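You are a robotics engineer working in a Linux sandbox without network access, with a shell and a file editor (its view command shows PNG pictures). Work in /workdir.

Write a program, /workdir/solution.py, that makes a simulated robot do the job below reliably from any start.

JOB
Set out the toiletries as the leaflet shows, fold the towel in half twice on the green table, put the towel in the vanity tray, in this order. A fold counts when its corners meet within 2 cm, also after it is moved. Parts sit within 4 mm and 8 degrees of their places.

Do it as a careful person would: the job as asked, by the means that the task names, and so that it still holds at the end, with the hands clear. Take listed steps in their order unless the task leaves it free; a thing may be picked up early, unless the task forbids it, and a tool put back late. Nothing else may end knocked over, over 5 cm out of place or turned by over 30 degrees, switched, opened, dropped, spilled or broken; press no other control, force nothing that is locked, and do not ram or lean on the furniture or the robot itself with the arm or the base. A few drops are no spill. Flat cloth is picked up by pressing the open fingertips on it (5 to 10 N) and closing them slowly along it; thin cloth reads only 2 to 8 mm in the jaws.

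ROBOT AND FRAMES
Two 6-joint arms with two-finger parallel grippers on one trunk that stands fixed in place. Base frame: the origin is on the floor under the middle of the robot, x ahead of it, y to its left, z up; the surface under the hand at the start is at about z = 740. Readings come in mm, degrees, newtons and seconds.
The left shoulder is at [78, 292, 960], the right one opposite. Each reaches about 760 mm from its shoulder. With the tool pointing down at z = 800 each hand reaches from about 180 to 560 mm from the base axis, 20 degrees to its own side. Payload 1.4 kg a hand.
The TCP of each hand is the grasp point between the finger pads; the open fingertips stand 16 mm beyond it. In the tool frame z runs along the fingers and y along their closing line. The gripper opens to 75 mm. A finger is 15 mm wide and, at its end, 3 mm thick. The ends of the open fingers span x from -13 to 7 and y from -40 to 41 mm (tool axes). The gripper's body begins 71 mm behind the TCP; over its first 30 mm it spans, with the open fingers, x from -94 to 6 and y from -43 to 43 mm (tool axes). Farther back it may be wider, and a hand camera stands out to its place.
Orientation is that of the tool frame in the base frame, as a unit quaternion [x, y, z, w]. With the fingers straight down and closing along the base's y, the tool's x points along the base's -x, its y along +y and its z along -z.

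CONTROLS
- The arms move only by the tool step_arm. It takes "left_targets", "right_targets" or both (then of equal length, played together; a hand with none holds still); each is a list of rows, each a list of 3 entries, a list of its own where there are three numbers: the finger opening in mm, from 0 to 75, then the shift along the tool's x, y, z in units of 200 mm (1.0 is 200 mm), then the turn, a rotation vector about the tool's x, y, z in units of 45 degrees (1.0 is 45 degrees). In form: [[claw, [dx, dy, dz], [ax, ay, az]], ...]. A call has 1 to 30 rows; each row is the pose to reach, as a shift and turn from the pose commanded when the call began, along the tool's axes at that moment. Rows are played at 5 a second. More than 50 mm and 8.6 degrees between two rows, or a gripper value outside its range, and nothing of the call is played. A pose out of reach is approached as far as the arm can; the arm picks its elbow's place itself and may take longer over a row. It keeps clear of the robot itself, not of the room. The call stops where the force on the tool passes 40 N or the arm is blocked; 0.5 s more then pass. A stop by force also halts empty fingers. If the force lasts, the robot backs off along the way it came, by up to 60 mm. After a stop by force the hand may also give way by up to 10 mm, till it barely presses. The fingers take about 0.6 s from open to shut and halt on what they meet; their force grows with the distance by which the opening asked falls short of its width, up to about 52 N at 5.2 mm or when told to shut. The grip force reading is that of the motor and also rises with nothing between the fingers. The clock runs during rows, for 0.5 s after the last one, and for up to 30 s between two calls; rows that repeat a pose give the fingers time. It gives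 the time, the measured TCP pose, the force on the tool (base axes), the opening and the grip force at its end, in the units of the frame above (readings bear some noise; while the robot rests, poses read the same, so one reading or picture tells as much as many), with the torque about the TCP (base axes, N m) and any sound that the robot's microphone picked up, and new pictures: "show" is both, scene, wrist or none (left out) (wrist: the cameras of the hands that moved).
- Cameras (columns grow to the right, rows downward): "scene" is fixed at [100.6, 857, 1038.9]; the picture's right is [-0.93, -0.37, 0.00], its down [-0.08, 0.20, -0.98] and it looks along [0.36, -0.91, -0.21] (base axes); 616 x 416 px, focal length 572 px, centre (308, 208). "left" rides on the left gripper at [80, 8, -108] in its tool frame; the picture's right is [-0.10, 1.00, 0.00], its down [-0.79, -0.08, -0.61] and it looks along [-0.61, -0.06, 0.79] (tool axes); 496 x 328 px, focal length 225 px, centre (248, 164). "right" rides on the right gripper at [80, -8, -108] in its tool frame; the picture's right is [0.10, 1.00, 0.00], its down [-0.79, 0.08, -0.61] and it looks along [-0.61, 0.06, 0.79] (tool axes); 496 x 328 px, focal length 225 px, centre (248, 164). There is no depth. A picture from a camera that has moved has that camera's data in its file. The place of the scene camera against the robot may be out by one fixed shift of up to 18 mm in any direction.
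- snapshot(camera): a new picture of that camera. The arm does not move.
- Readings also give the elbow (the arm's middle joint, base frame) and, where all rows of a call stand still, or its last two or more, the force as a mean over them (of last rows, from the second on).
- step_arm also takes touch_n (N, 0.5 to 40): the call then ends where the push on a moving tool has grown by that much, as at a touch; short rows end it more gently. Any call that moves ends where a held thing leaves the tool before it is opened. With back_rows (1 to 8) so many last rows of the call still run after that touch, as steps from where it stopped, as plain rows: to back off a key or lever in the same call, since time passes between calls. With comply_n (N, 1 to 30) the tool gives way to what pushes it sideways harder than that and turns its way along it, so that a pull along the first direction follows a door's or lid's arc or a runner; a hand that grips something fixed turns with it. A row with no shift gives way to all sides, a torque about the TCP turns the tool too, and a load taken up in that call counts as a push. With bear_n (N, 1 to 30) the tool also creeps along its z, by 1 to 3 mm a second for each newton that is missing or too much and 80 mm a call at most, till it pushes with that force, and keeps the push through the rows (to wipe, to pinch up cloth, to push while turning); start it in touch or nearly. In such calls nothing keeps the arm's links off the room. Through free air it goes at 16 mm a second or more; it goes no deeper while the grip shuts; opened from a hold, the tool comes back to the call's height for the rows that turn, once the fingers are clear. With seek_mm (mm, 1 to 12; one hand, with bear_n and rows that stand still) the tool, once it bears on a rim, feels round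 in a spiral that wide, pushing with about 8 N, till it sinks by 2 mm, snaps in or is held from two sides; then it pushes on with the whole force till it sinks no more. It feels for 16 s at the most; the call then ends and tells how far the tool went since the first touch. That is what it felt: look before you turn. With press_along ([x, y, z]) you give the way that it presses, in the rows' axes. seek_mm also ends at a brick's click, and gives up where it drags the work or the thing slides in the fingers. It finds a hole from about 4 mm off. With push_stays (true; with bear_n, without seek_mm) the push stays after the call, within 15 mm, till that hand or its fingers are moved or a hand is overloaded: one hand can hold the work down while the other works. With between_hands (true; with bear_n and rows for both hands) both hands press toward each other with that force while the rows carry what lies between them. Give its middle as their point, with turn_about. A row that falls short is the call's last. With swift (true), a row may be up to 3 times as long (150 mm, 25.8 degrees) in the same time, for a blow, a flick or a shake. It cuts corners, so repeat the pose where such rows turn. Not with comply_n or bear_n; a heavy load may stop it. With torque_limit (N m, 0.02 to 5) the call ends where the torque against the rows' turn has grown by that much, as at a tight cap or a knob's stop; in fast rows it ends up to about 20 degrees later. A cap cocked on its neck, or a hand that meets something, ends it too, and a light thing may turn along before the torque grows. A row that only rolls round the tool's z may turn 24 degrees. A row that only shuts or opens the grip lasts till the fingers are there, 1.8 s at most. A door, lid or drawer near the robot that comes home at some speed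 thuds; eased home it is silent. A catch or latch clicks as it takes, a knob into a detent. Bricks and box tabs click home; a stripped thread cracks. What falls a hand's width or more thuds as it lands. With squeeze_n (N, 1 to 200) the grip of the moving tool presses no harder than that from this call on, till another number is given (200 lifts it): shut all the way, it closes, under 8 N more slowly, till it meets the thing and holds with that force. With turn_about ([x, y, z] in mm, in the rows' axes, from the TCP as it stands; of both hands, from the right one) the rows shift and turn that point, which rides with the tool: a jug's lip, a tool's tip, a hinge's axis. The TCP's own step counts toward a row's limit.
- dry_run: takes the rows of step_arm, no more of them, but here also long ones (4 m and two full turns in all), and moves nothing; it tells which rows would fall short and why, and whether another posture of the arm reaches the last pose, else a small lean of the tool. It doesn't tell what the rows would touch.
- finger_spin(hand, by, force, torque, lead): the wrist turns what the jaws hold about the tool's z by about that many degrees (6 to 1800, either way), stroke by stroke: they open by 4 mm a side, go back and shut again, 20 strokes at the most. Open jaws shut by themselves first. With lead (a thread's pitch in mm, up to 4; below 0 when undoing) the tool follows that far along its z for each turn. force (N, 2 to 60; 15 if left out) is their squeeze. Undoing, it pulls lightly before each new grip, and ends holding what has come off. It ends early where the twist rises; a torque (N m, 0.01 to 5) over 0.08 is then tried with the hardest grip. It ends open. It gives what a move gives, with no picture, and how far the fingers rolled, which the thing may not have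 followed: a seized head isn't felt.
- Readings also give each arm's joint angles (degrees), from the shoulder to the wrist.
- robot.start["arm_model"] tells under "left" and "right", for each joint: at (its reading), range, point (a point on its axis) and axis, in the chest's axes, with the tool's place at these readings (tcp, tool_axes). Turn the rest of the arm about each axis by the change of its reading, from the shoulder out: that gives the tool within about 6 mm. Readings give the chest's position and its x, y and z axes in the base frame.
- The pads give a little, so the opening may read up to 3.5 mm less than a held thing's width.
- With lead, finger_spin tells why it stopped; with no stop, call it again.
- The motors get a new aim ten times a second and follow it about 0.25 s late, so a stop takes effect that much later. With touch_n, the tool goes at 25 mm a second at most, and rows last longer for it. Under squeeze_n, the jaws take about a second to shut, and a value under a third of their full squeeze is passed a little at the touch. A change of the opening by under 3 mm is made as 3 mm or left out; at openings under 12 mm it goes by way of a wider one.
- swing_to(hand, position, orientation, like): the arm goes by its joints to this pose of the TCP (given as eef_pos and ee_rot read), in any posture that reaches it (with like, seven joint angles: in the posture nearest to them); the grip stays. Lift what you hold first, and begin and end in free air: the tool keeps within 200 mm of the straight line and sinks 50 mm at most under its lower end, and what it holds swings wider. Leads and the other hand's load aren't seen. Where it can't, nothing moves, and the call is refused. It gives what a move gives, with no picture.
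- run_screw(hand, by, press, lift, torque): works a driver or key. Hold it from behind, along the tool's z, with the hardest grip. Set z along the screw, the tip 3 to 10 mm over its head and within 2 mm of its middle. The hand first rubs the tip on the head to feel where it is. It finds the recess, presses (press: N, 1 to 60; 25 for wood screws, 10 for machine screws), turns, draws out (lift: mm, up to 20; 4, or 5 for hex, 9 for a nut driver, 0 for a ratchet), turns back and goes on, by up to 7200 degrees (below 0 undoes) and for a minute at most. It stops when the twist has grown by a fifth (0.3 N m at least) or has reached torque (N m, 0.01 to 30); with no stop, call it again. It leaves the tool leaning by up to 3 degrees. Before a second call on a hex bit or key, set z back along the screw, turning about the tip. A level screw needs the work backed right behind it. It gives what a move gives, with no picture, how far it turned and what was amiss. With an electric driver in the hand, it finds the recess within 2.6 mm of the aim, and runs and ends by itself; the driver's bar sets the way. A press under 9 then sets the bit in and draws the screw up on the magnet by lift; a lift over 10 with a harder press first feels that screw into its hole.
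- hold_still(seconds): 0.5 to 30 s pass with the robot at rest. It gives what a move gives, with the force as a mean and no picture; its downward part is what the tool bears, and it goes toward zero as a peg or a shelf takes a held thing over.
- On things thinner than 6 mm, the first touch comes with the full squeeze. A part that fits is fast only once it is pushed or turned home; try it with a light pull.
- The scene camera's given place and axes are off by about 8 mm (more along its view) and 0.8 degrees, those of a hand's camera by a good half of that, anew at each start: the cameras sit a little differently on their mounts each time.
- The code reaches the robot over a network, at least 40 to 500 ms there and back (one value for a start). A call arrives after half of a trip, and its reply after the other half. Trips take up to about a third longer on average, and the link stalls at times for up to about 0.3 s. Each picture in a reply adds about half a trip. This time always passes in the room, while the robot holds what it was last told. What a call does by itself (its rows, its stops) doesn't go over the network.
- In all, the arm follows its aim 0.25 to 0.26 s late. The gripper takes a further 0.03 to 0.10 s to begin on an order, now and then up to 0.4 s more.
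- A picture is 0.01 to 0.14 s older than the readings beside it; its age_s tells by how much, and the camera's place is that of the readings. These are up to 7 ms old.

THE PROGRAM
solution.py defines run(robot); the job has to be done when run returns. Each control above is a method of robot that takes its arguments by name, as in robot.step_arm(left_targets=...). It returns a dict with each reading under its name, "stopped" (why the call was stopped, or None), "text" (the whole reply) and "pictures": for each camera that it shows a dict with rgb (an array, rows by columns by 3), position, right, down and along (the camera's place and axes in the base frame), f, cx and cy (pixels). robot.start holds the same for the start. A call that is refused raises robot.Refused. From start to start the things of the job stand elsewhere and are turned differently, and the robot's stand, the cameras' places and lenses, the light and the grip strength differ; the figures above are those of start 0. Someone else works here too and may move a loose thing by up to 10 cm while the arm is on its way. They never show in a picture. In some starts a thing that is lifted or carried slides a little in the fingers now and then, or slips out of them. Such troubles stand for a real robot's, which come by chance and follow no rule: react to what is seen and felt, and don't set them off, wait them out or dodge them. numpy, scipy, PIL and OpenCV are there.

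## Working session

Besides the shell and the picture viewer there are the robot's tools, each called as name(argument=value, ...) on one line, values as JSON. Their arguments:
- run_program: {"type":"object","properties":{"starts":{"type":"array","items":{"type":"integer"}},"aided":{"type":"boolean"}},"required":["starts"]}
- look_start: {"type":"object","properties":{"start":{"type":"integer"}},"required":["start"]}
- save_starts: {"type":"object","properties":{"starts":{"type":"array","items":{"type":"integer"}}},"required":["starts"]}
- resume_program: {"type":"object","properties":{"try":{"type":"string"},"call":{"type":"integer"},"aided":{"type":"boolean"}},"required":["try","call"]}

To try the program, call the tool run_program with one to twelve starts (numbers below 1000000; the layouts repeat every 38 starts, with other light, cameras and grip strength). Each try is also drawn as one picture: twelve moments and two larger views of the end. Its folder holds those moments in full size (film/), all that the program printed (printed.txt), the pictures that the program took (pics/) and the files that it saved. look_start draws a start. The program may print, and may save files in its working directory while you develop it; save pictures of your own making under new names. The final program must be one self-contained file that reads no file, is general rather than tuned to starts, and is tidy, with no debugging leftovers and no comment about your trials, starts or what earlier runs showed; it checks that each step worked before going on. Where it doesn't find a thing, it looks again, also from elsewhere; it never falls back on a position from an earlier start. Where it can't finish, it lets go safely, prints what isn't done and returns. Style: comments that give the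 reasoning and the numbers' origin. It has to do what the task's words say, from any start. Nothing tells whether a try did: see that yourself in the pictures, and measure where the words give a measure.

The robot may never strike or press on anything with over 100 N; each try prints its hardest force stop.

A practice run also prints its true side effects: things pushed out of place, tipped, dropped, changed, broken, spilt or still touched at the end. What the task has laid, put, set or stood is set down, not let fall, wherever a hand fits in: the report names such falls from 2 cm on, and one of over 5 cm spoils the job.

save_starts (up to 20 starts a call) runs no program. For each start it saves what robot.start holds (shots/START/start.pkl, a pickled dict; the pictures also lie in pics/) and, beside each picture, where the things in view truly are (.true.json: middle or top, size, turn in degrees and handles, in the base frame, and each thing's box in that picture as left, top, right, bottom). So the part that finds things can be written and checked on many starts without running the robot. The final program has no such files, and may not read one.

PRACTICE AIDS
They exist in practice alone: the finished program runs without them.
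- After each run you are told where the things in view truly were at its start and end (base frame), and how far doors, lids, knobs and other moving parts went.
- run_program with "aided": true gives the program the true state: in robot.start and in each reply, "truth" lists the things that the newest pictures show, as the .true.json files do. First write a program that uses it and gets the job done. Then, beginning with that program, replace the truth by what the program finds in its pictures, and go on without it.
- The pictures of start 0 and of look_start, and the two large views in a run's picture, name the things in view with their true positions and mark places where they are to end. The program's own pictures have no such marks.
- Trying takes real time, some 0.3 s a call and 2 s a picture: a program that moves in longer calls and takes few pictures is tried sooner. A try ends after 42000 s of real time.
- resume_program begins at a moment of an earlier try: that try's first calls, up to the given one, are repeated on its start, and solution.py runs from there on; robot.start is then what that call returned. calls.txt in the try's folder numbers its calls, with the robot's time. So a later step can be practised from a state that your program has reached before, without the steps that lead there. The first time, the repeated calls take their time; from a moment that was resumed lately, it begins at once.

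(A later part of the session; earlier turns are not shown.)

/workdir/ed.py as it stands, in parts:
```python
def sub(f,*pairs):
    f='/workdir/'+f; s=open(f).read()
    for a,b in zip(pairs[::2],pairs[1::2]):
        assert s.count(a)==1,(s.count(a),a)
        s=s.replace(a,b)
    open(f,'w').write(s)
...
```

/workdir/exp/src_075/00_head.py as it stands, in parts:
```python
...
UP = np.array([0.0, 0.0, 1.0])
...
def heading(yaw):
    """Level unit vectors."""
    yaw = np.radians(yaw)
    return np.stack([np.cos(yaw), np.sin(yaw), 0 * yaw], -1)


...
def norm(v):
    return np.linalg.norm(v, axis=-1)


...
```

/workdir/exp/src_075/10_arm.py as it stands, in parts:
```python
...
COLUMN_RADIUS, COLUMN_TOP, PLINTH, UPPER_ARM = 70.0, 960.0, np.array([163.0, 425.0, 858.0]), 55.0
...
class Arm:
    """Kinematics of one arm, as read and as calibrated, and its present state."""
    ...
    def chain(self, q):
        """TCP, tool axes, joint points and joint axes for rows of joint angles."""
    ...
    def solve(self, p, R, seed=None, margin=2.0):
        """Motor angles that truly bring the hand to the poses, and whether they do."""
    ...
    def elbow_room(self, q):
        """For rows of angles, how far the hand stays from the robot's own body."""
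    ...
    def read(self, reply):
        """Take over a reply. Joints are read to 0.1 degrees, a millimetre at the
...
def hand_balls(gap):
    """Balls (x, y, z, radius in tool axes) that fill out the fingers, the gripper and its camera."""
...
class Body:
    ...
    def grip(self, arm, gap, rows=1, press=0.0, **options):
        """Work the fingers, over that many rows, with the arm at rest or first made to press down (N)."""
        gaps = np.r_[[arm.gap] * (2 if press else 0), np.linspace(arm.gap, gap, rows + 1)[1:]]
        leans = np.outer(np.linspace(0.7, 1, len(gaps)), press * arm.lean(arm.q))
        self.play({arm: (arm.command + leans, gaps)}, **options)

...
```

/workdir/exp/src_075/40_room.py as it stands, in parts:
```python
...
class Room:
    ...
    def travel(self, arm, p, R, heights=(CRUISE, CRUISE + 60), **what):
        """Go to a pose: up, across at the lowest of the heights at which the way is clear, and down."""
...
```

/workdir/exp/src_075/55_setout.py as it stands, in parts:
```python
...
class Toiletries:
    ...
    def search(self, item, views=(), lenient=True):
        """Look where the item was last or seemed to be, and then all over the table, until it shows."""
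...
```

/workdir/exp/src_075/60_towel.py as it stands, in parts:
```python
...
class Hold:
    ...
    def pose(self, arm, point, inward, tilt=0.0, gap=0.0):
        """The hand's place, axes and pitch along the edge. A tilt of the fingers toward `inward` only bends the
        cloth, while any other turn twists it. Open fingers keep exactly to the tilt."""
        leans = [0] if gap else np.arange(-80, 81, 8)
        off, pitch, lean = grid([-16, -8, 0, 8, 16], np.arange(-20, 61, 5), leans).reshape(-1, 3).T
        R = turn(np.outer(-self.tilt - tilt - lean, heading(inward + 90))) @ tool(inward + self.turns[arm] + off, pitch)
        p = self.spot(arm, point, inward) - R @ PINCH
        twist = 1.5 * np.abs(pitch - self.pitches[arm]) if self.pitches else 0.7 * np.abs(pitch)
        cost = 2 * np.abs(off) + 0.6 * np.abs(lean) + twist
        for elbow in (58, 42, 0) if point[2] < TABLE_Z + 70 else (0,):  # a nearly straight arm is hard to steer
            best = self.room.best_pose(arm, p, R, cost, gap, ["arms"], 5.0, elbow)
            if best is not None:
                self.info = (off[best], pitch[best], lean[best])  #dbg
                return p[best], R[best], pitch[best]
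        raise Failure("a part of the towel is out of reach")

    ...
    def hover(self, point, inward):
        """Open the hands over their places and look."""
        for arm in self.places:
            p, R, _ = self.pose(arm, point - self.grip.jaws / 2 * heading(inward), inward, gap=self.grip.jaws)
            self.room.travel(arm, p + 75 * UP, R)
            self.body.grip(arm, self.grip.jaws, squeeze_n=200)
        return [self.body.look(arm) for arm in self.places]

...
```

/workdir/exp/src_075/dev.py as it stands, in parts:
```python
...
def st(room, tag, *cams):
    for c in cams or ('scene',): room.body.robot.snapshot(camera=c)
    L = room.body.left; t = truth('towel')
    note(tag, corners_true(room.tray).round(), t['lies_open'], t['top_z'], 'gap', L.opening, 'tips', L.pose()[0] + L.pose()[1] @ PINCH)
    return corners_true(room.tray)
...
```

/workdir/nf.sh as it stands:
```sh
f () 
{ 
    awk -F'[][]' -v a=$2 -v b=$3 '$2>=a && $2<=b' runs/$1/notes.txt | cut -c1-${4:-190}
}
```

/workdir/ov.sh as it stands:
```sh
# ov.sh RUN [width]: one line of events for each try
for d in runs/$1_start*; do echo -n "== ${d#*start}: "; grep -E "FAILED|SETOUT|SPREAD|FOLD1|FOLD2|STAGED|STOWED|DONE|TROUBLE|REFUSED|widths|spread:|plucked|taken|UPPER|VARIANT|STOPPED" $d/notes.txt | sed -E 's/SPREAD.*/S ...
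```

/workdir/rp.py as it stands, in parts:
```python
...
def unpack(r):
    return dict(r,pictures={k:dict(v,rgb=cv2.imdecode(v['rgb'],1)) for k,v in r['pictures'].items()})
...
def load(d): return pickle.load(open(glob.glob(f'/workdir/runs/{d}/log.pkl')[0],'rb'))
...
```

```bash
cd /workdir && for r in 05 06 07; do for k in 0 1 2 3 4 5 6 7 8 9; do ls -d runs/$r${k}_start*/notes.txt >/dev/null 2>&1 && bash ov.sh $r$k 2500 2>/dev/null | grep UPPER | sed -E "s/^/$r$k /; s/\[[0-9]+\] //g; s/TROUBLE[^A-Z]*//g" | cut -c1-520; done; done
```

```text
073 == 1062: SETOUT SPREAD FOLD1 [6, 17] widths [141.9 131.7] FAILED 1 the first fold is askew UPPER UPPER UPPER plucked plucked plucked FAILED 0 the towel could not be spread out STOPPED (left hand): the held thing left the tool taken spread: the towel is not in the fingers SPREAD STOPPED (right hand): the held thing left the tool FOLD1 [3, 11] widths [140.9 143. ] FOLD2 STAGED 18 STOWED 17 DONE 
073 == 1068: STOPPED (right hand): the held thing left the tool SETOUT SPREAD FOLD1 [10, 18] widths [146. 142.8] FAILED 1 corners do not meet UPPER FOLD1 [2, 24] widths [142.9 144.6] FOLD2 STAGED 7 STOWED 10 DONE 
073 == 1072: SETOUT SPREAD FOLD1 [5, 27] widths [144.2 144.3] FAILED 1 corners do not meet UPPER FOLD1 [3, 22] widths [143.5 145.3] FOLD2 STAGED 16 STOWED 18 DONE 
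```

```bash
cd /workdir && cat > an22.py <<'E'
"""first fold: what the readings tell about its result"""
import sys,re,glob,numpy as np,pickle
np.set_printoptions(linewidth=200,suppress=True,precision=2)
rows=[];N=[]
num=lambda s:np.array(s.split(),float)
for run in sys.argv[1:]:
  for d in sorted(glob.glob(f'runs/{run}_start*')):
    cs=[];X={};led={'left':[],'right':[]};T={}
    for l in open(d+'/notes.txt'):
        m=re.match(r'\[\d+\] site \[(.*?)\] (\S+)',l)
        if m: y=np.radians(float(m[2])); M=np.array([[np.cos(y),-np.sin(y)],[np.sin(y),np.cos(y)]]); X['sx'],X['sy']=num(m[1])[:2]; X['syaw']=float(m[2])
        m=re.search(r'corner (left|right) \[(.*?)\]',l)
        if m: cs.append(num(m[2])[:2]@M)
        m=re.search(r'pinch (left|right) \[(.*?)\] gap (\S+) .* pitch (\S+) felt (\S+)',l)
        if m: k=m[1][0]; X['px'+k],X['py'+k],X['pz'+k]=num(m[2]); X['gap'+k]=float(m[3]); X['pitch'+k]=float(m[4]); X['felt'+k]=float(m[5])
        m=re.search(r'led (left|right) \[(.*?)\] \[(.*?)\]',l)
        if m: led[m[1]].append(np.r_[num(m[2]),num(m[3])])
        m=re.match(r'\[\d+\] (FOLD1|down|coming back) (\[\[\S+)(?: tips (\S+))?',l)
        if m: T[m[1]]=np.array(eval(m[2]),float); T[m[1]+'t']=m[3] and np.array(eval(m[3]),float)
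        if m and m[1]=='FOLD1':
            P=T['FOLD1']; L=sorted(np.flatnonzero(P[:,1]>0),key=lambda i:P[i,2])
            if len(L)!=2: continue
            mate={0:1,1:0,2:3,3:2}; o=[L[0],L[1],mate[L[1]],mate[L[0]]]
            X['ax'],X['a']=(P[o[1]]-P[o[0]])[:2]; X['bx'],X['b']=(P[o[2]]-P[o[3]])[:2]
            P=T['down']; X['a_down']=(P[o[1]]-P[o[0]])[1]; X['b_down']=(P[o[2]]-P[o[3]])[1]
            P=T['coming back']; t=T['coming backt']
            if t is None or len(t)<2: continue
            X['hl']=P[o[1],1]-t[0,1]+cs[-2][1]-P[o[0],1]; X['hr']=-(P[o[2],1]-t[1,1]+cs[-1][1]-P[o[3],1])
            for s in led:
                k=s[0]; X['ex'+k],X['ey'+k],X['ez'+k],X['off'+k],X['pit'+k],X['lean'+k]=led[s][-1]; X['e0y'+k]=led[s][-2][1]; X['dpit'+k]=X['pit'+k]-X['pitch'+k]
            X['ll']=np.linalg.norm(cs[-1]-cs[-2]); X['lu']=np.linalg.norm(cs[-3]-cs[-4])
            if abs(X['a'])<20 and abs(X['b']-15)<20: rows.append(dict(X)); N.append(d[5:])
K=list(rows[0]); A={k:np.array([r[k] for r in rows]) for k in K}
pickle.dump((N,A),open('an22.pkl','wb'))
print(len(N),' '.join('%s %.1f±%.1f'%(k,A[k].mean(),A[k].std()) for k in K))
for t in ('a','b','ax','bx','hl','hr'):
    print(t,':',' '.join('%s %.2f'%(k,c) for k in K if A[k].std()>0 and .28<abs(c:=np.corrcoef(A[t],A[k])[0,1])<1))
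    use=[]; cand=[k for k in K if k not in('a','b','ax','bx','a_down','b_down','hl','hr') and A[k].std()>0]
    for _ in range(4):
        def fit(ks):
            B=np.c_[np.ones(len(N)),np.array([A[k] for k in ks]).T]; H=B@np.linalg.pinv(B); r=(A[t]-H@A[t])/(1-np.diag(H)); return r.std(),np.linalg.pinv(B)@A[t]
        k=min(cand,key=lambda k:fit(use+[k])[0]); use.append(k); cand.remove(k); print('   ',use,'%.2f'%fit(use)[0],fit(use)[1])
E
python3 an22.py 071 072 073 074 075; sed -n 120,322p src/10_arm.py
```

```text
61 sx 332.0±45.5 sy 265.1±44.3 syaw -1.3±5.0 pxl 2.3±3.0 pyl -2.7±2.0 pzl 0.6±2.7 gapl 2.7±0.4 pitchl 0.0±0.0 feltl -1.5±1.5 pxr 2.9±1.9 pyr 2.1±3.9 pzr 4.7±2.5 gapr 2.7±0.3 pitchr 14.1±12.9 feltr 3.2±2.0 ax 1.1±2.2 a 3.1±3.0 bx -2.3±2.9 b 16.7±4.4 a_down 1.1±3.8 b_down 21.3±4.4 hl 292.2±38.4 hr -251.6±37.9 exl 1.6±1.2 eyl -0.7±1.3 ezl -0.0±0.9 offl 0.0±0.0 pitl 0.0±0.0 leanl 0.0±0.0 e0yl -2.0±1.6 dpitl 0.0±0.0 exr 1.8±1.5 eyr 0.5±1.2 ezr 2.1±2.1 offr 0.0±0.0 pitr 14.8±12.7 leanr 2.8±4.6 e0yr 2.1±1.9 dpitr 0.7±1.9 ll 399.6±3.1 lu 397.2±4.7
a : sy -0.29 pxl 0.35 pzl 0.30 ax 0.29 b -0.30 a_down 0.63 exl 0.33 ll -0.39
    ['ll'] 2.89 [154.23  -0.38]
    ['ll', 'pzl'] 2.73 [185.19  -0.46   0.44]
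    ['ll', 'pzl', 'sy'] 2.58 [140.13  -0.33   0.57  -0.02]
    ['ll', 'pzl', 'sy', 'pyl'] 2.41 [171.05  -0.4    0.61  -0.03  -0.53]
b : sx -0.50 sy 0.45 pxr -0.36 pyr -0.34 a -0.30 b_down 0.38 hl 0.41 hr -0.39 e0yl 0.31 eyr 0.31 dpitr 0.29 lu 0.44
    ['sx'] 3.94 [32.65 -0.05]
    ['sx', 'lu'] 3.68 [-99.92  -0.04   0.33]
    ['sx', 'lu', 'pyr'] 3.57 [-88.01  -0.04   0.3   -0.26]
    ['sx', 'lu', 'pyr', 'eyr'] 3.44 [-86.72  -0.03   0.29  -0.35   1.02]
ax : pxl 0.33 pzr 0.30 pitchr -0.39 a 0.29 pitr -0.39 leanr 0.34
    ['pitchr'] 2.11 [ 2.05 -0.07]
    ['pitchr', 'pzr'] 2.01 [ 0.76 -0.07  0.28]
    ['pitchr', 'pzr', 'exl'] 1.98 [ 0.23 -0.07  0.24  0.46]
    ['pitchr', 'pzr', 'exl', 'e0yr'] 1.89 [-1.09 -0.07  0.29  0.67  0.37]
bx : feltl -0.31 b_down -0.34 eyr -0.31
    ['feltl'] 2.79 [-3.16 -0.57]
    ['feltl', 'eyr'] 2.75 [-2.71 -0.49 -0.62]
    ['feltl', 'eyr', 'dpitr'] 2.71 [-2.86 -0.48 -0.67  0.28]
    ['feltl', 'eyr', 'dpitr', 'pitchr'] 2.69 [-3.58 -0.59 -0.79  0.34  0.04]
hl : sx -0.79 sy 0.82 pxl -0.30 pyl -0.52 pzl 0.31 feltl 0.28 b 0.41 b_down 0.31 hr -0.99 exl -0.33 dpitr 0.30 ll 0.31
    ['sy'] 23.98 [103.77   0.71]
    ['sy', 'syaw'] 3.56 [13.34  1.03 -5.12]
    ['sy', 'syaw', 'pxl'] 3.25 [ 8.34  1.04 -5.2   0.52]
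    ['sy', 'syaw', 'pxl', 'dpitr'] 3.19 [10.14  1.03 -5.19  0.46  0.39]
hr : sx 0.77 sy -0.80 pxl 0.34 pyl 0.52 b -0.39 b_down -0.35 hl -0.99 hr 1.00 exl 0.36 eyl 0.29 ll -0.29
    ['sy'] 25.10 [-69.68  -0.69]
    ['sy', 'syaw'] 3.84 [23.81 -1.01  5.3 ]
    ['sy', 'syaw', 'gapr'] 3.71 [16.25 -1.01  5.25  2.94]
    ['sy', 'syaw', 'gapr', 'lu'] 3.57 [109.58  -1.01   5.31   3.    -0.24]
                break
            J = self.jacobian(q + self.errors[:6]) * weight[:, None]
            for _ in range(2):  # the second time without the joints that push against their stops
                Jt = J.transpose(0, 2, 1)
                step = np.linalg.solve(Jt @ J + 0.02 * np.eye(6), Jt @ miss[..., None])[..., 0]
                J = J * ~(((q <= low) & (step < 0)) | ((q >= high) & (step > 0)))[:, None]
            q = np.clip(q + step / np.maximum(1, np.abs(step).max(1, keepdims=True) / 25), low, high)
        return np.array(q), norm(miss)

    def read(self, reply):
        """Take over a reply. Joints are read to 0.1 degrees, a millimetre at the
        hand; the finer reading of the TCP sharpens them."""
        q = np.array(reply[self.name + "_joint angles"])[self.joints]
        J = self.jacobian(q)[0, :3]
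        miss = reply[self.name + "_eef_pos"] - self.chain(q)[0][0]
        self.follow(q + np.linalg.solve(J.T @ J + 10 * np.eye(6), J.T @ miss))
        self.opening = reply[self.name + "_finger_gap"]
        self.force = np.array(reply[self.name + "_wrist_force"])  #dbg

    def follow(self, q):
        self.slack = np.clip(self.slack - (q - self.q), -PLAY, PLAY)
        self.q = q


def hand_balls(gap):
    """Balls (x, y, z, radius in tool axes) that fill out the fingers, the gripper and its camera."""
    finger = [(0, 2, 10, 6), (0, 4, -5, 7), (-14, 4, -5, 7), (-3, 7, -24, 11), (-26, 7, -24, 11),
              (-8, 11, -50, 16), (-40, 10, -52, 16), (-78, 8, -62, 16)]
    balls = [(x, side * (gap / 2 + y), z, r) for x, y, z, r in finger for side in (-1, 1)]
    balls += [(x, y, -84, 22) for x in (-16, -44, -74) for y in (-24, 24)]
    balls += [(-44, 0, -130, 38), (-44, 0, -185, 38), (-100, 0, -185, 48),
              (10, 0, -120, 10), (35, 0, -120, 10), (60, 0, -120, 10), (88, 0, -118, 17)]
    return np.array(balls, float)


class Body:
    """Moves the arms and takes their pictures."""

    def __init__(self, robot):
        self.robot = robot
        self.left, self.right = self.arms = [Arm(name, robot.start) for name in ("left", "right")]

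    def call(self, control, **arguments):
        reply = getattr(self.robot, control)(**arguments)
        for arm in self.arms:
            arm.read(reply)
        return reply

    def anchor(self, arm):
        """Rows count from the commanded pose, which no reading gives. Command the present pose
        outright, so that it is known from here on."""
        p, R = self.chain_pose(arm)
        like = np.zeros(7)
        like[arm.joints] = arm.command = arm.q.copy()
        try:
            self.call("swing_to", hand=arm.name, position=p.tolist(),
                      orientation=Rotation.from_matrix(R).as_quat().tolist(), like=like.tolist())
        except self.robot.Refused as refusal:  #dbg
            note("anchor refused", refusal)  #dbg
        except self.robot.Refused:
            pass  # the reading is then the best guess

    @staticmethod
    def chain_pose(arm):
        p, R = arm.chain(arm.q)[:2]
        return p[0], R[0]

    def play(self, tracks, **options):
        """Send rows of commanded joint angles and openings, {arm: (angles, gaps)}."""
        tracks, before = split_long_rows(tracks), {arm: arm.gap for arm in tracks}
        while all(len(gaps) for _, gaps in tracks.values()):
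            rows, count = {}, 30
            for arm, (angles, gaps) in tracks.items():
                p, R = arm.chain(np.r_[[arm.command], angles[:count]])[:2]
                shifts, turns = (p[1:] - p[0]) @ R[0] / 200, turn_of(R[0].T @ R[1:]) / 45
                rows[arm] = [[float(np.clip(gap, 0, OPEN)), shift.tolist(), turned.tolist()]
                             for gap, shift, turned in zip(gaps, shifts, turns)]
                # Far from the call's first pose, a small turn is a long step of the rotation vector.
                count = min([len(turns), *np.flatnonzero(norm(np.diff(turns, axis=0)) > 8.4 / 45) + 1])
            reply = self.call("step_arm", **{arm.name + "_targets": rows[arm][:count] for arm in rows}, **options)
            for arm, (angles, gaps) in tracks.items():
                arm.command, arm.gap = angles[count - 1], rows[arm][count - 1][0]
                tracks[arm] = angles[count:], gaps[count:]
            if reply["stopped"]:
                note("STOPPED", reply["stopped"])  #dbg
                for arm in tracks:
                    self.anchor(arm)
                    if before[arm] > 0:  # the fingers have halted too
                        arm.gap = arm.opening
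                raise (Slipped if "left the tool" in reply["stopped"] else Failure)(reply["stopped"])
            if "hand out of reach" in reply["text"]:  # that ends the call for both hands
                short = max(norm(arm.pose(arm.command)[0] - arm.pose()[0]) for arm in tracks)
                for arm in tracks:
                    self.anchor(arm)
                if short > 15:
                    raise Failure("an arm did not get to its goal")

    def track(self, tracks, press=0.0, way=-UP, **options):
        """Lead the joints along rows of angles, commanding each ahead by its drag and by what it takes to press (N)."""
        commands = {}
        for arm, (angles, gaps) in tracks.items():
            lead, leads = np.clip(arm.command - arm.q, -DRAG, DRAG), []
            for q in angles:
                lead = np.clip(lead + 12 * (q - arm.q), -DRAG, DRAG)
                leads.append(lead)
                arm.follow(q)
            commands[arm] = (angles + leads + press * arm.lean(angles, way), gaps)
        self.play(commands, **options)

    def move_all(self, paths, speed=150.0, **options):
        """Move hands together in straight lines through {arm: [(p, R) or (p, R, gap), ...]}."""
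        knots, spans = {}, 1e-3
        for arm, path in paths.items():
            p, R = (np.array([now] + [knot[i] for knot in path]) for i, now in enumerate(arm.pose()))
            gaps = [arm.gap]
            for knot in path:
                gaps.append(knot[2] if len(knot) > 2 else gaps[-1])
            turns = turn_of(R[1:] @ R[:-1].transpose(0, 2, 1))
            knots[arm] = p, R, turns, gaps
            spans = np.maximum(spans, np.maximum(norm(np.diff(p, axis=0)) / speed, norm(turns) / 30))
        share = timing(spans)
        leg = np.minimum(share.astype(int), len(spans) - 1)
        part = (share - leg)[:, None]
        tracks = {}
        for arm, (p, R, turns, gaps) in knots.items():
            angles = arm.solve(p[leg] + part * (p[leg + 1] - p[leg]), turn(part * turns[leg]) @ R[leg], arm.q)[0]
            if norm(arm.pose(angles)[0] - p[leg] - part * (p[leg + 1] - p[leg])).max() > 2: note("unreached rows", arm.name, norm(arm.pose(angles)[0] - p[leg] - part * (p[leg + 1] - p[leg])).max(), p[-1])  #dbg
            tracks[arm] = angles, np.interp(share, np.arange(len(gaps)), gaps)
        self.track(tracks, **options)

    def move(self, arm, *path, **options):
        self.move_all({arm: path}, **options)

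    def swing(self, goals, speed=190.0):
        """Move by the joints to {arm: angles}, or through rows of them. That stays in reach all the way."""
        stops, spans = {arm: np.vstack([arm.q, q]) for arm, q in goals.items()}, 1e-3
        for arm, q in stops.items():
            p, R = arm.pose(between(q, np.linspace(0, len(q) - 1, 10 * len(q) - 9)))
            steps = np.maximum(norm(np.diff(p, axis=0)) / speed, norm(turn_of(R[1:] @ R[:-1].transpose(0, 2, 1))) / 32)
            spans = np.maximum(spans, 10 * steps.reshape(-1, 10).max(1))
        self.track({arm: (between(q, timing(spans)), arm.gap) for arm, q in stops.items()})

    def nudge(self, arm, tip, goal):
        """A small step of a point of the tool toward a goal. Any joint that turns back sticks and then jumps, so
        only the shoulder and the wrist are used: on the way down they keep their direction."""
        (p, R), J, fine = arm.pose(), arm.jacobian(arm.q)[0], [1, 3, 4]
        step, lead = np.zeros(6), arm.command - arm.q
        step[fine] = np.linalg.solve((J[:3] + np.radians(np.cross(J[3:].T, R @ tip)).T)[:, fine], goal - p - R @ tip)
        pull = np.sign(step) * np.clip(np.sign(step) * lead, 0.7 * DRAG, 1.3 * DRAG)
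        lead = np.where(np.abs(step) > 0.09, step + pull, np.clip(lead, -0.5 * DRAG, 0.5 * DRAG))
        self.play({arm: ((arm.q + lead)[None], arm.gap)})
        p, R = arm.pose()
        return p + R @ tip

    def lower(self, arm, tip, goal):
        """Let a point of the tool down to a goal, in steps so short that the soft arm presses with 3 N at most.
        Returns where the point has got to."""
        step = np.clip(2.5 * arm.give(), 4, 9)
        halts, point = 0, arm.pose()[0] + arm.pose()[1] @ tip
        while halts < 2 and point[2] > goal[2] + 0.5:
            before, point = point, self.nudge(arm, tip, at(goal, max(point[2] - step, goal[2] - 2.5)))
            halts += point[2] > before[2] - 1.2
            note("    lower", point - goal)  #dbg
        return point

    def grip(self, arm, gap, rows=1, press=0.0, **options):
        """Work the fingers, over that many rows, with the arm at rest or first made to press down (N)."""
        gaps = np.r_[[arm.gap] * (2 if press else 0), np.linspace(arm.gap, gap, rows + 1)[1:]]
        leans = np.outer(np.linspace(0.7, 1, len(gaps)), press * arm.lean(arm.q))
        self.play({arm: (arm.command + leans, gaps)}, **options)

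    def lift_hands(self):
        for arm in self.arms:
            p, R = arm.pose()
            if p[2] < TABLE_Z + 90:
                with suppress(Failure):  # then it has risen as far as it can
                    self.move(arm, (at(p, TABLE_Z + 130), R), speed=100)

    def look(self, arm):
        self.call("hold_still", seconds=0.5)  # a picture is older than its pose, so the arm must be at rest
        return View(arm, self.robot.snapshot(camera=arm.name)["pictures"][arm.name])


def split_long_rows(tracks):
    """Put in rows wherever a step would come near the limit of 50 mm and 8.6 degrees."""
    rows, parts = {}, 1
    for arm, (angles, gaps) in tracks.items():
        rows[arm] = np.c_[np.r_[[arm.command], angles], np.r_[arm.gap, np.broadcast_to(gaps, len(angles))]]
        p, R = arm.chain(rows[arm][:, :6])[:2]
        sizes = np.maximum(norm(np.diff(p, axis=0)) / 48, norm(turn_of(R[1:] @ R[:-1].transpose(0, 2, 1))) / 7.6)
        parts = np.maximum(parts, np.ceil(sizes).astype(int))
    for arm, r in rows.items():
        rows[arm] = np.concatenate([np.linspace(a, b, n + 1)[1:] for a, b, n in zip(r, r[1:], parts)])
    return {arm: (r[:, :6], r[:, 6]) for arm, r in rows.items()}


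def timing(spans):
    """How far along legs of these durations (s) each row is, easing in and out over two rows."""
    ends = np.r_[0, np.cumsum(spans)]
    steps = np.convolve(np.ones(int(np.ceil(5 * ends[-1]))), [1, 2, 1])
    return np.interp(np.cumsum(steps) / steps.sum() * ends[-1], ends, np.arange(len(ends)))
```

```bash
cd /workdir && source nf.sh; f 075_start1083 525 546 | cut -c1-220; f 075_start1083 630 644 | cut -c1-220; f 075_start1083 690 706 | cut -c1-220; python3 - <<'E'
from rp import *
L=load('075_start1083')
for i in list(range(532,543))+list(range(638,643)):
    n,k,r=L[i]
    if isinstance(r,str): print(i,n,r); continue
    t=[l for l in r['text'].splitlines() if 'reach' in l or 'short' in l]
    print(i,n,list(k),r.get('left_eef_pos'),r.get('right_eef_pos'),r.get('right_joint angles'),r.get('left_joint angles'),t)
E
```

```text
[531] shot 4 cover 1.02 [[350. 706. 743.] [501. 339. 743.] [248. 229. 749.] [ 99. 585. 743.]] 1.00
[531] misses [[4.07 1.32] [9.34 3.63]] plain [408.  391.1] 1 tired 3
[531] stroke [ 2.78  6.48  6.71  0.74  0.    2.93 20.  ] lack 3.26
[531] SPREAD [[ 93.  600.3 745.5] [244.2 235.4 745.5]]
[539]   corner left [ 90.5 599.  742.8] -18.70 [0.87 1.  ]
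[539]   corner right [239.8 234.1 742.8] 68.70 [0.59 0.69]
[539]   tucks [0. 0.]
[539] hover [[216,237,3],[232,-160,3],[-43,-176,9],[-61,209,3]]   D []
[540]    >> step_arm right hand out of reach, approached as far as the arm can: row 7 (row 7: the arm would meet the robot's body; short by 15.0 mm and 1.0 degrees)
[542] FAILED 0 an arm did not get to its goal
[544] site [227.9 409.6 740. ] 20 [-125.  410.  740.] 127.39 127.39
[631] shot 4 cover 1.02 [[391. 728. 743.] [509. 350. 743.] [247. 266. 749.] [129. 636. 743.]] 1.00
[631] misses [[6.81 1.43] [7.39 2.69]] plain [400.1 394. ] 1 tired 4
[631] stroke [ 0.   26.92 23.31  0.    0.    1.73 20.  ] lack 1.25
[631] SPREAD [[123.5 646.6 745.5] [245.5 270.9 745.5]]
[639]   corner left [121.  649.1 742.8] -23.20 [0.87 1.  ]
[639]   corner right [238.  273.4 742.8] 64.20 [0.73 0.85]
[639]   tucks [0. 0.]
[639] hover [[262,243,3],[244,-152,3],[-31,-141,9],[-15,247,3]]   D []
[640]    >> step_arm right hand out of reach, approached as far as the arm can: row 7 (row 7: the arm would meet the robot's body; short by 7.0 mm and 0.0 degrees)
[642] FAILED 0 an arm did not get to its goal
[644] site [227.9 409.6 740. ] 20 [-125.  410.  740.] 127.39 127.39
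[692] shot 4 cover 1.05 [[323. 689. 743.] [526. 350. 743.] [289. 209. 749.] [ 87. 549. 743.]] 1.00
[692] misses [[0.68 3.27] [1.83 1.06]] plain [404.2 406.8] 1 tired 2
[692] stroke [ 0.   13.73  7.24  0.    0.    2.88 20.  ] lack 0.00
[692] SPREAD [[ 86.2 556.4 745.5] [283.7 214.3 745.5]]
[701]   corner left [ 78.1 562.6 742.8] -16.20 [0.84 0.98]
[701]   corner right [285.  212.4 742.8] 72.60 [0.9 1. ]
[701]   tucks [0. 0.]
[701] hover [[185,230,3],[260,-158,3],[-11,-209,9],[-84,179,3]]   D []
[704]   pinch left [ 0.31 -4.06  6.98] gap 2.40 [-1.6 -1.3 10. ] pitch 0 felt 2.76
[704]   pinch right [0.56 0.39 5.63] gap 2.70 [-4.7 -5.1  6.4] pitch 40 felt 7.35
[706] pinched [[182,230,3],[258,-161,3],[5,-203,3],[-62,176,14]] tips [[-63,173,11],[3,-179,9]] D []
[706]   run-up 20
532 step_arm ['left_targets'] [108.1, 562.4, 830.4] [287.7, -239.7, 1000.4] [14.9, 1.8, 0.0, 98.1, 80.2, 90.0, -0.1] [-86.8, 18.5, 0.0, 119.8, 43.4, 85.1, 26.0] []
533 step_arm ['left_targets', 'squeeze_n'] [108.7, 560.7, 828.4] [287.7, -239.7, 1000.4] [14.8, 1.8, 0.0, 98.1, 80.2, 90.0, -0.1] [-86.7, 18.8, 0.0, 120.0, 43.4, 85.1, 26.1] []
534 step_arm ['right_targets'] [108.7, 560.7, 828.4] [229.3, 247.9, 830.1] [64.6, 55.6, 0.0, 65.0, 29.7, 49.0, -53.9] [-86.7, 18.8, 0.0, 120.0, 43.4, 85.1, 26.1] []
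535 step_arm ['right_targets', 'squeeze_n'] [108.7, 560.7, 828.4] [229.3, 247.8, 830.1] [64.6, 55.6, 0.0, 65.0, 29.7, 49.0, -53.9] [-86.7, 18.8, 0.0, 120.0, 43.4, 85.1, 26.1] []
536 hold_still ['seconds'] [108.7, 560.7, 828.4] [229.3, 247.8, 830.1] [64.6, 55.6, 0.0, 65.0, 29.7, 49.0, -53.9] [-86.7, 18.8, 0.0, 120.0, 43.4, 85.1, 26.1] []
537 snapshot ['camera'] None None None None []
538 hold_still ['seconds'] [108.7, 560.7, 828.4] [229.3, 247.8, 830.1] [64.6, 55.6, 0.0, 65.0, 29.7, 49.0, -53.9] [-86.7, 18.8, 0.0, 120.0, 43.4, 85.1, 26.1] []
539 snapshot ['camera'] None None None None []
540 step_arm ['left_targets', 'right_targets'] [104.7, 559.8, 783.4] [219.6, 245.8, 789.7] [70.4, 57.6, 0.0, 66.3, 26.5, 69.5, -37.6] [-87.4, 25.3, 0.0, 123.7, 33.2, 84.9, 24.7] ["right hand out of reach, approached as far as the arm can: row 7 (row 7: the arm would meet the robot's body; short by 15.0 mm and 1.0 degrees)"]
541 swing_to ['hand', 'position', 'orientation', 'like'] [104.6, 559.7, 783.6] [219.6, 245.8, 789.7] [70.4, 57.6, 0.0, 66.3, 26.5, 69.5, -37.6] [-87.4, 25.2, 0.0, 123.6, 33.3, 85.0, 24.6] []
542 swing_to ['hand', 'position', 'orientation', 'like'] [104.7, 559.8, 783.6] [220.1, 245.5, 790.0] [70.3, 57.5, 0.0, 66.3, 26.5, 69.4, -37.6] [-87.4, 25.2, 0.0, 123.6, 33.3, 85.0, 24.6] []
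638 hold_still ['seconds'] [134.4, 609.0, 828.9] [229.5, 282.5, 825.8] [66.6, 62.4, 0.0, 53.5, 30.0, 52.4, -46.9] [-82.5, 28.6, 0.0, 105.3, 48.2, 84.9, 25.5] []
639 snapshot ['camera'] None None None None []
640 step_arm ['left_targets', 'right_targets'] [131.9, 611.5, 777.0] [221.2, 288.1, 783.6] [70.6, 61.0, 0.0, 66.4, 11.4, 67.6, -29.5] [-82.9, 35.5, 0.0, 108.0, 38.7, 85.0, 24.5] ["right hand out of reach, approached as far as the arm can: row 7 (row 7: the arm would meet the robot's body; short by 7.0 mm and 0.0 degrees)"]
641 swing_to ['hand', 'position', 'orientation', 'like'] [132.0, 611.7, 777.2] [221.2, 288.0, 783.6] [70.6, 61.0, 0.0, 66.5, 11.5, 67.6, -29.5] [-82.8, 35.5, 0.0, 108.0, 38.7, 85.0, 24.5] []
642 swing_to ['hand', 'position', 'orientation', 'like'] [132.0, 611.8, 777.2] [221.5, 288.1, 784.0] [70.5, 61.0, 0.0, 66.5, 11.4, 67.5, -29.5] [-82.8, 35.5, 0.0, 108.0, 38.7, 85.0, 24.5] []
```

```bash
cd /workdir && sed -n 1,118p src/10_arm.py; grep -n "def best_pose" -A42 src/40_room.py
```

```text
# ---------------------------------------------------------------- the arms

# A joint trails its command by this much, as friction holds it against its soft drive.
DRAG = np.array([0.26, 0.72, 0.55, 0.48, 0.38, 0.33])
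# The drives' stiffness, N mm per degree.
STIFFNESS = np.array([1300.0, 1300.0, 1300.0, 250.0, 250.0, 250.0])
# Half the play between motor and link. Gravity takes it up in the three pitch joints.
PLAY = np.array([0.12, 0.0, 0.0, 0.0, 0.08, 0.0])
# Hand drawn in before its own shoulder, fingers down, high over the table.
PARKED = np.array([0.0, 2.0, 98.0, 80.0, 90.0, 0.0])
# What the arm's controller keeps the hand out of: the column under its shoulder, the plate that both
# columns stand on (its upper front corner), and the other upper arm (a radius about that shoulder).
COLUMN_RADIUS, COLUMN_TOP, PLINTH, UPPER_ARM = 70.0, 960.0, np.array([163.0, 425.0, 858.0]), 55.0
# The corners of the open fingertips that stand highest in a hand picture (tool axes).
TIP_MARKS = np.array([[7.0, -39.25, 14.0], [7.0, 39.25, 14.0]])


class Arm:
    """Kinematics of one arm, as read and as calibrated, and its present state."""

    def __init__(self, name, start):
        model, picture = start["arm_model"][name], start["pictures"][name]
        chest, axes = np.array(start["chest position"]), np.array(start["chest axes"])
        self.name = name
        self.joints = [i for i, axis in enumerate(model["axis"]) if np.any(axis)]
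        self.q0 = np.array(model["at"])[self.joints]
        self.low, self.high = np.array(model["range"])[self.joints].T
        self.points = np.array(model["point"])[self.joints] @ axes + chest
        self.axes = unit(np.array(model["axis"])[self.joints] @ axes)
        self.p0 = np.array(model["tcp"]) @ axes + chest
        self.R0 = turn(turn_of((np.array(model["tool_axes"]) @ axes).T))
        self.eye = self.R0.T @ (picture["position"] - self.p0)
        self.eye_axes = self.R0.T @ camera_axes(picture)
        self.base = self.points[0]
        # Joint offsets (6), shift of the whole arm (3), the camera's turn (3) and shift (3) on its mount.
        self.errors = np.zeros(15)
        self.q = self.q0.copy()
        self.command = self.q0.copy()
        self.slack = np.zeros(6)
        self.gap = self.opening = OPEN  # as asked and as read
        self.force = np.zeros(3)  #dbg
        self.white = table_colour(picture["rgb"])

    def chain(self, q):
        """TCP, tool axes, joint points and joint axes for rows of joint angles."""
        q = np.atleast_2d(q)
        R, t, points, axes = np.tile(np.eye(3), (len(q), 1, 1)), 0.0, [], []
        for i in range(6):
            points.append(R @ self.points[i] + t)
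            axes.append(R @ self.axes[i])
            R = R @ turn(np.outer(q[:, i] - self.q0[i], self.axes[i]))
            t = points[i] - R @ self.points[i]
        return R @ self.p0 + t, R @ self.R0, np.stack(points, 1), np.stack(axes, 1)

    def jacobian(self, q):
        """Shift of the TCP and turn of the tool per degree of each joint."""
        p, _, points, axes = self.chain(q)
        return np.concatenate([np.radians(np.cross(axes, p[:, None] - points)), axes], 2).transpose(0, 2, 1)

    def lean(self, q, way=-UP):
        """What to add to the commands for each newton that the hand is to press this way."""
        return np.degrees(way @ self.jacobian(q)[:, :3]) / STIFFNESS

    def give(self):
        """How far the hand yields to each newton from below."""
        return -self.jacobian(self.q)[0, 2] @ self.lean(self.q)[0]

    def pose(self, q=None):
        """Where the hand truly is at these motor angles (by default, now)."""
        q = self.q + self.slack if q is None else q
        links = q + self.errors[:6]
        links[..., 1] += 0.25 * np.sin(np.radians(q[..., 1]))  # the arm bends as it leans out
        p, R = self.chain(links)[:2]
        p = p + self.errors[6:9]
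        return (p, R) if q.ndim > 1 else (p[0], R[0])

    def mount(self):
        """The camera's true place and axes in the tool frame."""
        return self.eye + self.errors[12:], turn(self.errors[9:12]) @ self.eye_axes

    def camera(self, p, R):
        eye, axes = self.mount()
        return p + R @ eye, R @ axes

    def solve(self, p, R, seed=None, margin=2.0):
        """Motor angles that truly bring the hand to the poses, and whether they do."""
        single = np.ndim(p) == 1 and np.ndim(R) == 2
        n = max(len(np.atleast_2d(p)), R.size // 9)
        p, R = np.broadcast_to(p, (n, 3)), np.broadcast_to(R, (n, 3, 3))
        if seed is None:
            seed = np.tile([0.0, 25.0, 80.0, 50.0, 90.0, 0.0], (n, 1))
            azimuth = bearing(p + R @ [-44.0, 0.0, -167.0] - self.base)  # of the wrist's middle
            seed[:, 0] = self.axes[0, 2] * azimuth
            seed[:, 5] = self.axes[0, 2] * wrap(azimuth + 90 - bearing(R[:, :, 1]))
        q, miss = self.converge(np.broadcast_to(seed, (n, 6)), p, R, 3.0, margin)
        reached = miss < 0.5
        if not reached.all():  # then the place matters more than the tilt
            q[~reached] = self.converge(q[~reached], p[~reached], R[~reached], 0.3, margin)[0]
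        reached &= self.elbow_room(q) > 2 * margin
        return (q[0], reached[0]) if single else (q, reached)

    def elbow_room(self, q):
        """For rows of angles, how far the hand stays from the robot's own body."""
        (p, R), balls = self.chain(q)[:2], hand_balls(60.0)
        centres = p[:, None] + balls[:, :3] @ R.transpose(0, 2, 1)
        column = norm(at(centres - self.base, np.maximum(centres[..., 2] - COLUMN_TOP, 0))) - COLUMN_RADIUS
        plinth = norm(np.maximum(np.maximum(centres, centres * [1, -1, 1]) - PLINTH, 0))
        other = norm((centres * [1, -1, 1] - self.base)[..., :2]) - UPPER_ARM
        return (np.minimum.reduce([column, plinth, other]) - balls[:, 3]).min(1)

    def converge(self, q, p, R, mm_per_degree, margin):
        """Damped Newton steps within the joints' ranges. Returns the angles and what they miss by."""
        weight = np.repeat([1, mm_per_degree], 3)
        low, high = self.low + margin, self.high - margin
        low[2] = 20 + margin  # the elbow is straight at 14 degrees
        for _ in range(14):
            now_p, now_R = self.pose(q)
            miss = np.c_[p - now_p, turn_of(R @ now_R.transpose(0, 2, 1))] * weight
120:    def best_pose(self, arm, p, R, cost, gap=OPEN, ignore=(), margin=8.0, elbow=0.0):
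121-        """The index of the cheapest of these poses that is clear and in reach with the elbow bent so far, or None."""
122-        p = np.broadcast_to(p, (len(R), 3))
123-        order = np.argsort(cost)
124-        for some in np.array_split(order, len(order) // 60 + 1):
125-            some = some[self.clearance(arm, p[some], R[some], gap, ignore) > margin]
126-            if len(some):
127-                q, reached = arm.solve(p[some], R[some], margin=5.0)
128-                for index in some[reached & (q[:, 2] > elbow)]:
129-                    return index
130-        return None
131-
132-    def travel(self, arm, p, R, heights=(CRUISE, CRUISE + 60), **what):
133-        """Go to a pose: up, across at the lowest of the heights at which the way is clear, and down."""
134-        here, goal = arm.pose(), arm.solve(p, R)[0]
135-        far = norm((here[0] - p)[:2]) > 30 or norm(turn_of(here[1].T @ R)) > 20
136-        for height in heights:
137-            ends = [arm.solve(at(place, height), axes, q)[0] if far and place[2] < height else q
138-                    for place, axes, q in ((*here, arm.q), (p, R, goal))]
139-            way = np.linspace(*ends, 30)[2:-2]
140-            if self.clearance(arm, *arm.pose(way), arm.gap, **what).min() > 8 and arm.elbow_room(way).min() > 4:
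141-                break
142-        if norm(arm.pose(ends[0])[0] - here[0]) > 8:
143-            self.body.move(arm, arm.pose(ends[0]))
144-        self.body.swing({arm: np.array([ends[1], goal])})
145-
146-    def look_at(self, arm, point, distance, side=0.0):
147-        """Take a picture of a point from as steeply above as the arm reaches, `side` degrees to the left of that."""
148-        yaw, pitch, lean, share = grid(np.arange(-45, 46, 15), np.arange(-15, 61, 5), [0, 0.5, 1],
149-                                       [0.8, 0.9, 1, 1.2]).reshape(-1, 4).T
150-        R = tool(bearing(point - arm.base) + yaw, pitch, -side * lean)
151-        # The line of sight through the middle of the strip that the fingers leave free: 17 degrees off the tool's z.
152-        p = point - apply(R, arm.mount()[0] + distance * share[:, None] * [-0.29, 0.0, 0.96])
153-        cost = np.abs(pitch + 12) + 0.7 * np.abs(yaw) + 80 * np.abs(share - 1) + (2 * abs(side) + 1) * (1 - lean)
154-        best = self.best_pose(arm, p, R, cost + 1e3 * (p[:, 2] < TABLE_Z + 60), arm.gap, margin=15.0)
155-        if best is None:
156-            return None
157-        self.travel(arm, p[best], R[best])
158-        return self.body.look(arm)
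159-
160-    def look_over(self, view, spots, needs):
161-        """Take another picture like this one, from the posture that shows the most needed of these spots steeply."""
162-        arm = view.arm
```

```bash
cd /workdir && grep -l "meet the robot's body" runs/*/notes.txt | tr '\n' ' '; cat > bd0.py <<'E'
from rp import *
import re
for f in sorted(glob.glob('runs/0[5-7]*/notes.txt')):
    calls=[int(m[1]) for m in re.finditer(r"\[(\d+)\].*meet the robot's body",open(f).read())]
    if not calls: continue
    d=f.split('/')[1]; L=load(d); st=unpack(L[0][2])
    if 'arm_model' not in st or not st['pictures']: continue
    for c in calls[:3]:
        r=L[c][2]; name='right' if 'right hand out' in r['text'] else 'left'
        a=Arm(name,st); a.read(r); p,R,pts,ax=a.chain(a.q)
        balls=hand_balls(60.); cen=p[0]+balls[:,:3]@R[0].T
        pl=lambda x:norm(np.maximum(np.maximum(x,x*[1,-1,1])-PLINTH,0))
        k=(pl(cen)-balls[:,3]).argmin()
        print(d,c,name,a.q.round(),'room %.0f'%a.elbow_room(a.q[None])[0],balls[k],'joints',pts[0,2:].round().astype(int).tolist(),pl(pts[0,2:]).round())
print((pts[0]-p[0])@R[0], ax[0]@R[0])
E
python3 bd0.py
```

```text
runs/017_start17/notes.txt runs/017_start2/notes.txt runs/017_start9/notes.txt runs/043_start19/notes.txt runs/044_start34/notes.txt runs/047_start148/notes.txt runs/069_start1045/notes.txt runs/069_start1060/notes.txt runs/070_start1035/notes.txt runs/074_start1083/notes.txt runs/075_start1083/notes.txt 069_start1045 408 left [-113.   17.  144.   21.   85.   23.] room 12 [  88.    0. -118.   17.] joints [[21, 391, 1212], [-32, 516, 999], [-47, 550, 924], [-28, 514, 890]] [354. 168. 141.  94.]
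069_start1060 372 left [-113.   16.  145.   18.   85.   25.] room 6 [  88.    0. -118.   17.] joints [[24, 387, 1213], [-28, 511, 1000], [-43, 548, 926], [-25, 513, 891]] [355. 166. 141.  94.]
070_start1035 393 left [-50.   7. 147.  24.  86.  47.] room -5 [ -8.  41. -50.  16.] joints [[93, 339, 1222], [198, 463, 1029], [225, 496, 957], [203, 465, 920]] [364. 178. 137.  84.]
074_start1083 584 right [ 67.  59.  72.  12.  52. -45.] room 3 [-40.  40. -52.  16.] joints [[155, -73, 1097], [241, 133, 981], [270, 203, 945], [244, 197, 899]] [239. 145. 138.  91.]
074_start1083 613 right [ 67.  59.  73.  12.  53. -45.] room 1 [-40.  40. -52.  16.] joints [[154, -73, 1098], [239, 133, 980], [268, 202, 944], [242, 197, 898]] [240. 144. 136.  89.]
074_start1083 642 right [ 67.  59.  73.  13.  52. -45.] room 2 [-40.  40. -52.  16.] joints [[155, -73, 1097], [241, 132, 980], [270, 202, 943], [244, 195, 897]] [239. 144. 136.  90.]
075_start1083 540 right [ 70.  58.  66.  26.  70. -38.] room -1 [-40.  40. -52.  16.] joints [[142, -71, 1102], [221, 152, 1015], [245, 219, 970], [227, 206, 922]] [244. 167. 139.  91.]
075_start1083 640 right [ 71.  61.  66.  11.  68. -30.] room 2 [-40.  40. -52.  16.] joints [[143, -63, 1088], [220, 155, 987], [246, 228, 957], [231, 225, 906]] [230. 141. 129.  83.]
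[[ 246.76  313.31 -480.8 ]
 [ 206.89  298.55 -497.1 ]
 [  -7.25  152.97 -445.76]
 [ -57.81   24.46 -234.71]
 [ -78.35  -19.54 -166.37]
 [ -43.97   -0.03 -130.99]] [[-0.71 -0.07 -0.7 ]
 [-0.46  0.8   0.38]
 [-0.46  0.8   0.38]
 [-0.46  0.8   0.38]
 [ 0.87  0.49  0.  ]
 [ 0.   -0.    1.  ]]
```

```bash
cd /workdir && cat ed.py && python3 - <<'E'
from ed import *
f='src/60_towel.py'
sub(f,'''        cost = 2 * np.abs(off) + 0.6 * np.abs(lean) + twist
''','''        cost = 2 * np.abs(off) + 0.6 * np.abs(lean) + twist
        if gap:  # the hand is then farther out, as its inner finger is on the spot
            cost += 1e3 * ~arm.solve(p - gap / 2 * heading(inward), R, margin=5.0)[1]
''','''            p, R, _ = self.pose(arm, point - self.grip.jaws / 2 * heading(inward), inward, gap=self.grip.jaws)
            self.room.travel(arm, p + 75 * UP, R)
''','''            p, R, _ = self.pose(arm, point, inward, gap=self.grip.jaws)
            self.room.travel(arm, p - self.grip.jaws / 2 * heading(inward) + 75 * UP, R)
''')
E
grep -n "1e3" src/*.py
```

```text
def sub(f,*pairs):
    f='/workdir/'+f; s=open(f).read()
    for a,b in zip(pairs[::2],pairs[1::2]):
        assert s.count(a)==1,(s.count(a),a)
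        s=s.replace(a,b)
    open(f,'w').write(s)
def between(f,a,b,new):
    f='/workdir/'+f; s=open(f).read(); assert s.count(a)==1,(s.count(a),a); i=s.index(a); j=s.index(b,i) if b else len(s)
    open(f,'w').write(s[:i]+new+s[j:])
src/40_room.py:154:        best = self.best_pose(arm, p, R, cost + 1e3 * (p[:, 2] < TABLE_Z + 60), arm.gap, margin=15.0)
src/60_towel.py:182:            cost += 1e3 * ~arm.solve(p - gap / 2 * heading(inward), R, margin=5.0)[1]
src/60_towel.py:640:        best = self.room.best_pose(self.arm, p, R, 0.5 * np.abs(off) + np.abs(pitch - 25) + 1e3 * hidden, 0.0)
```

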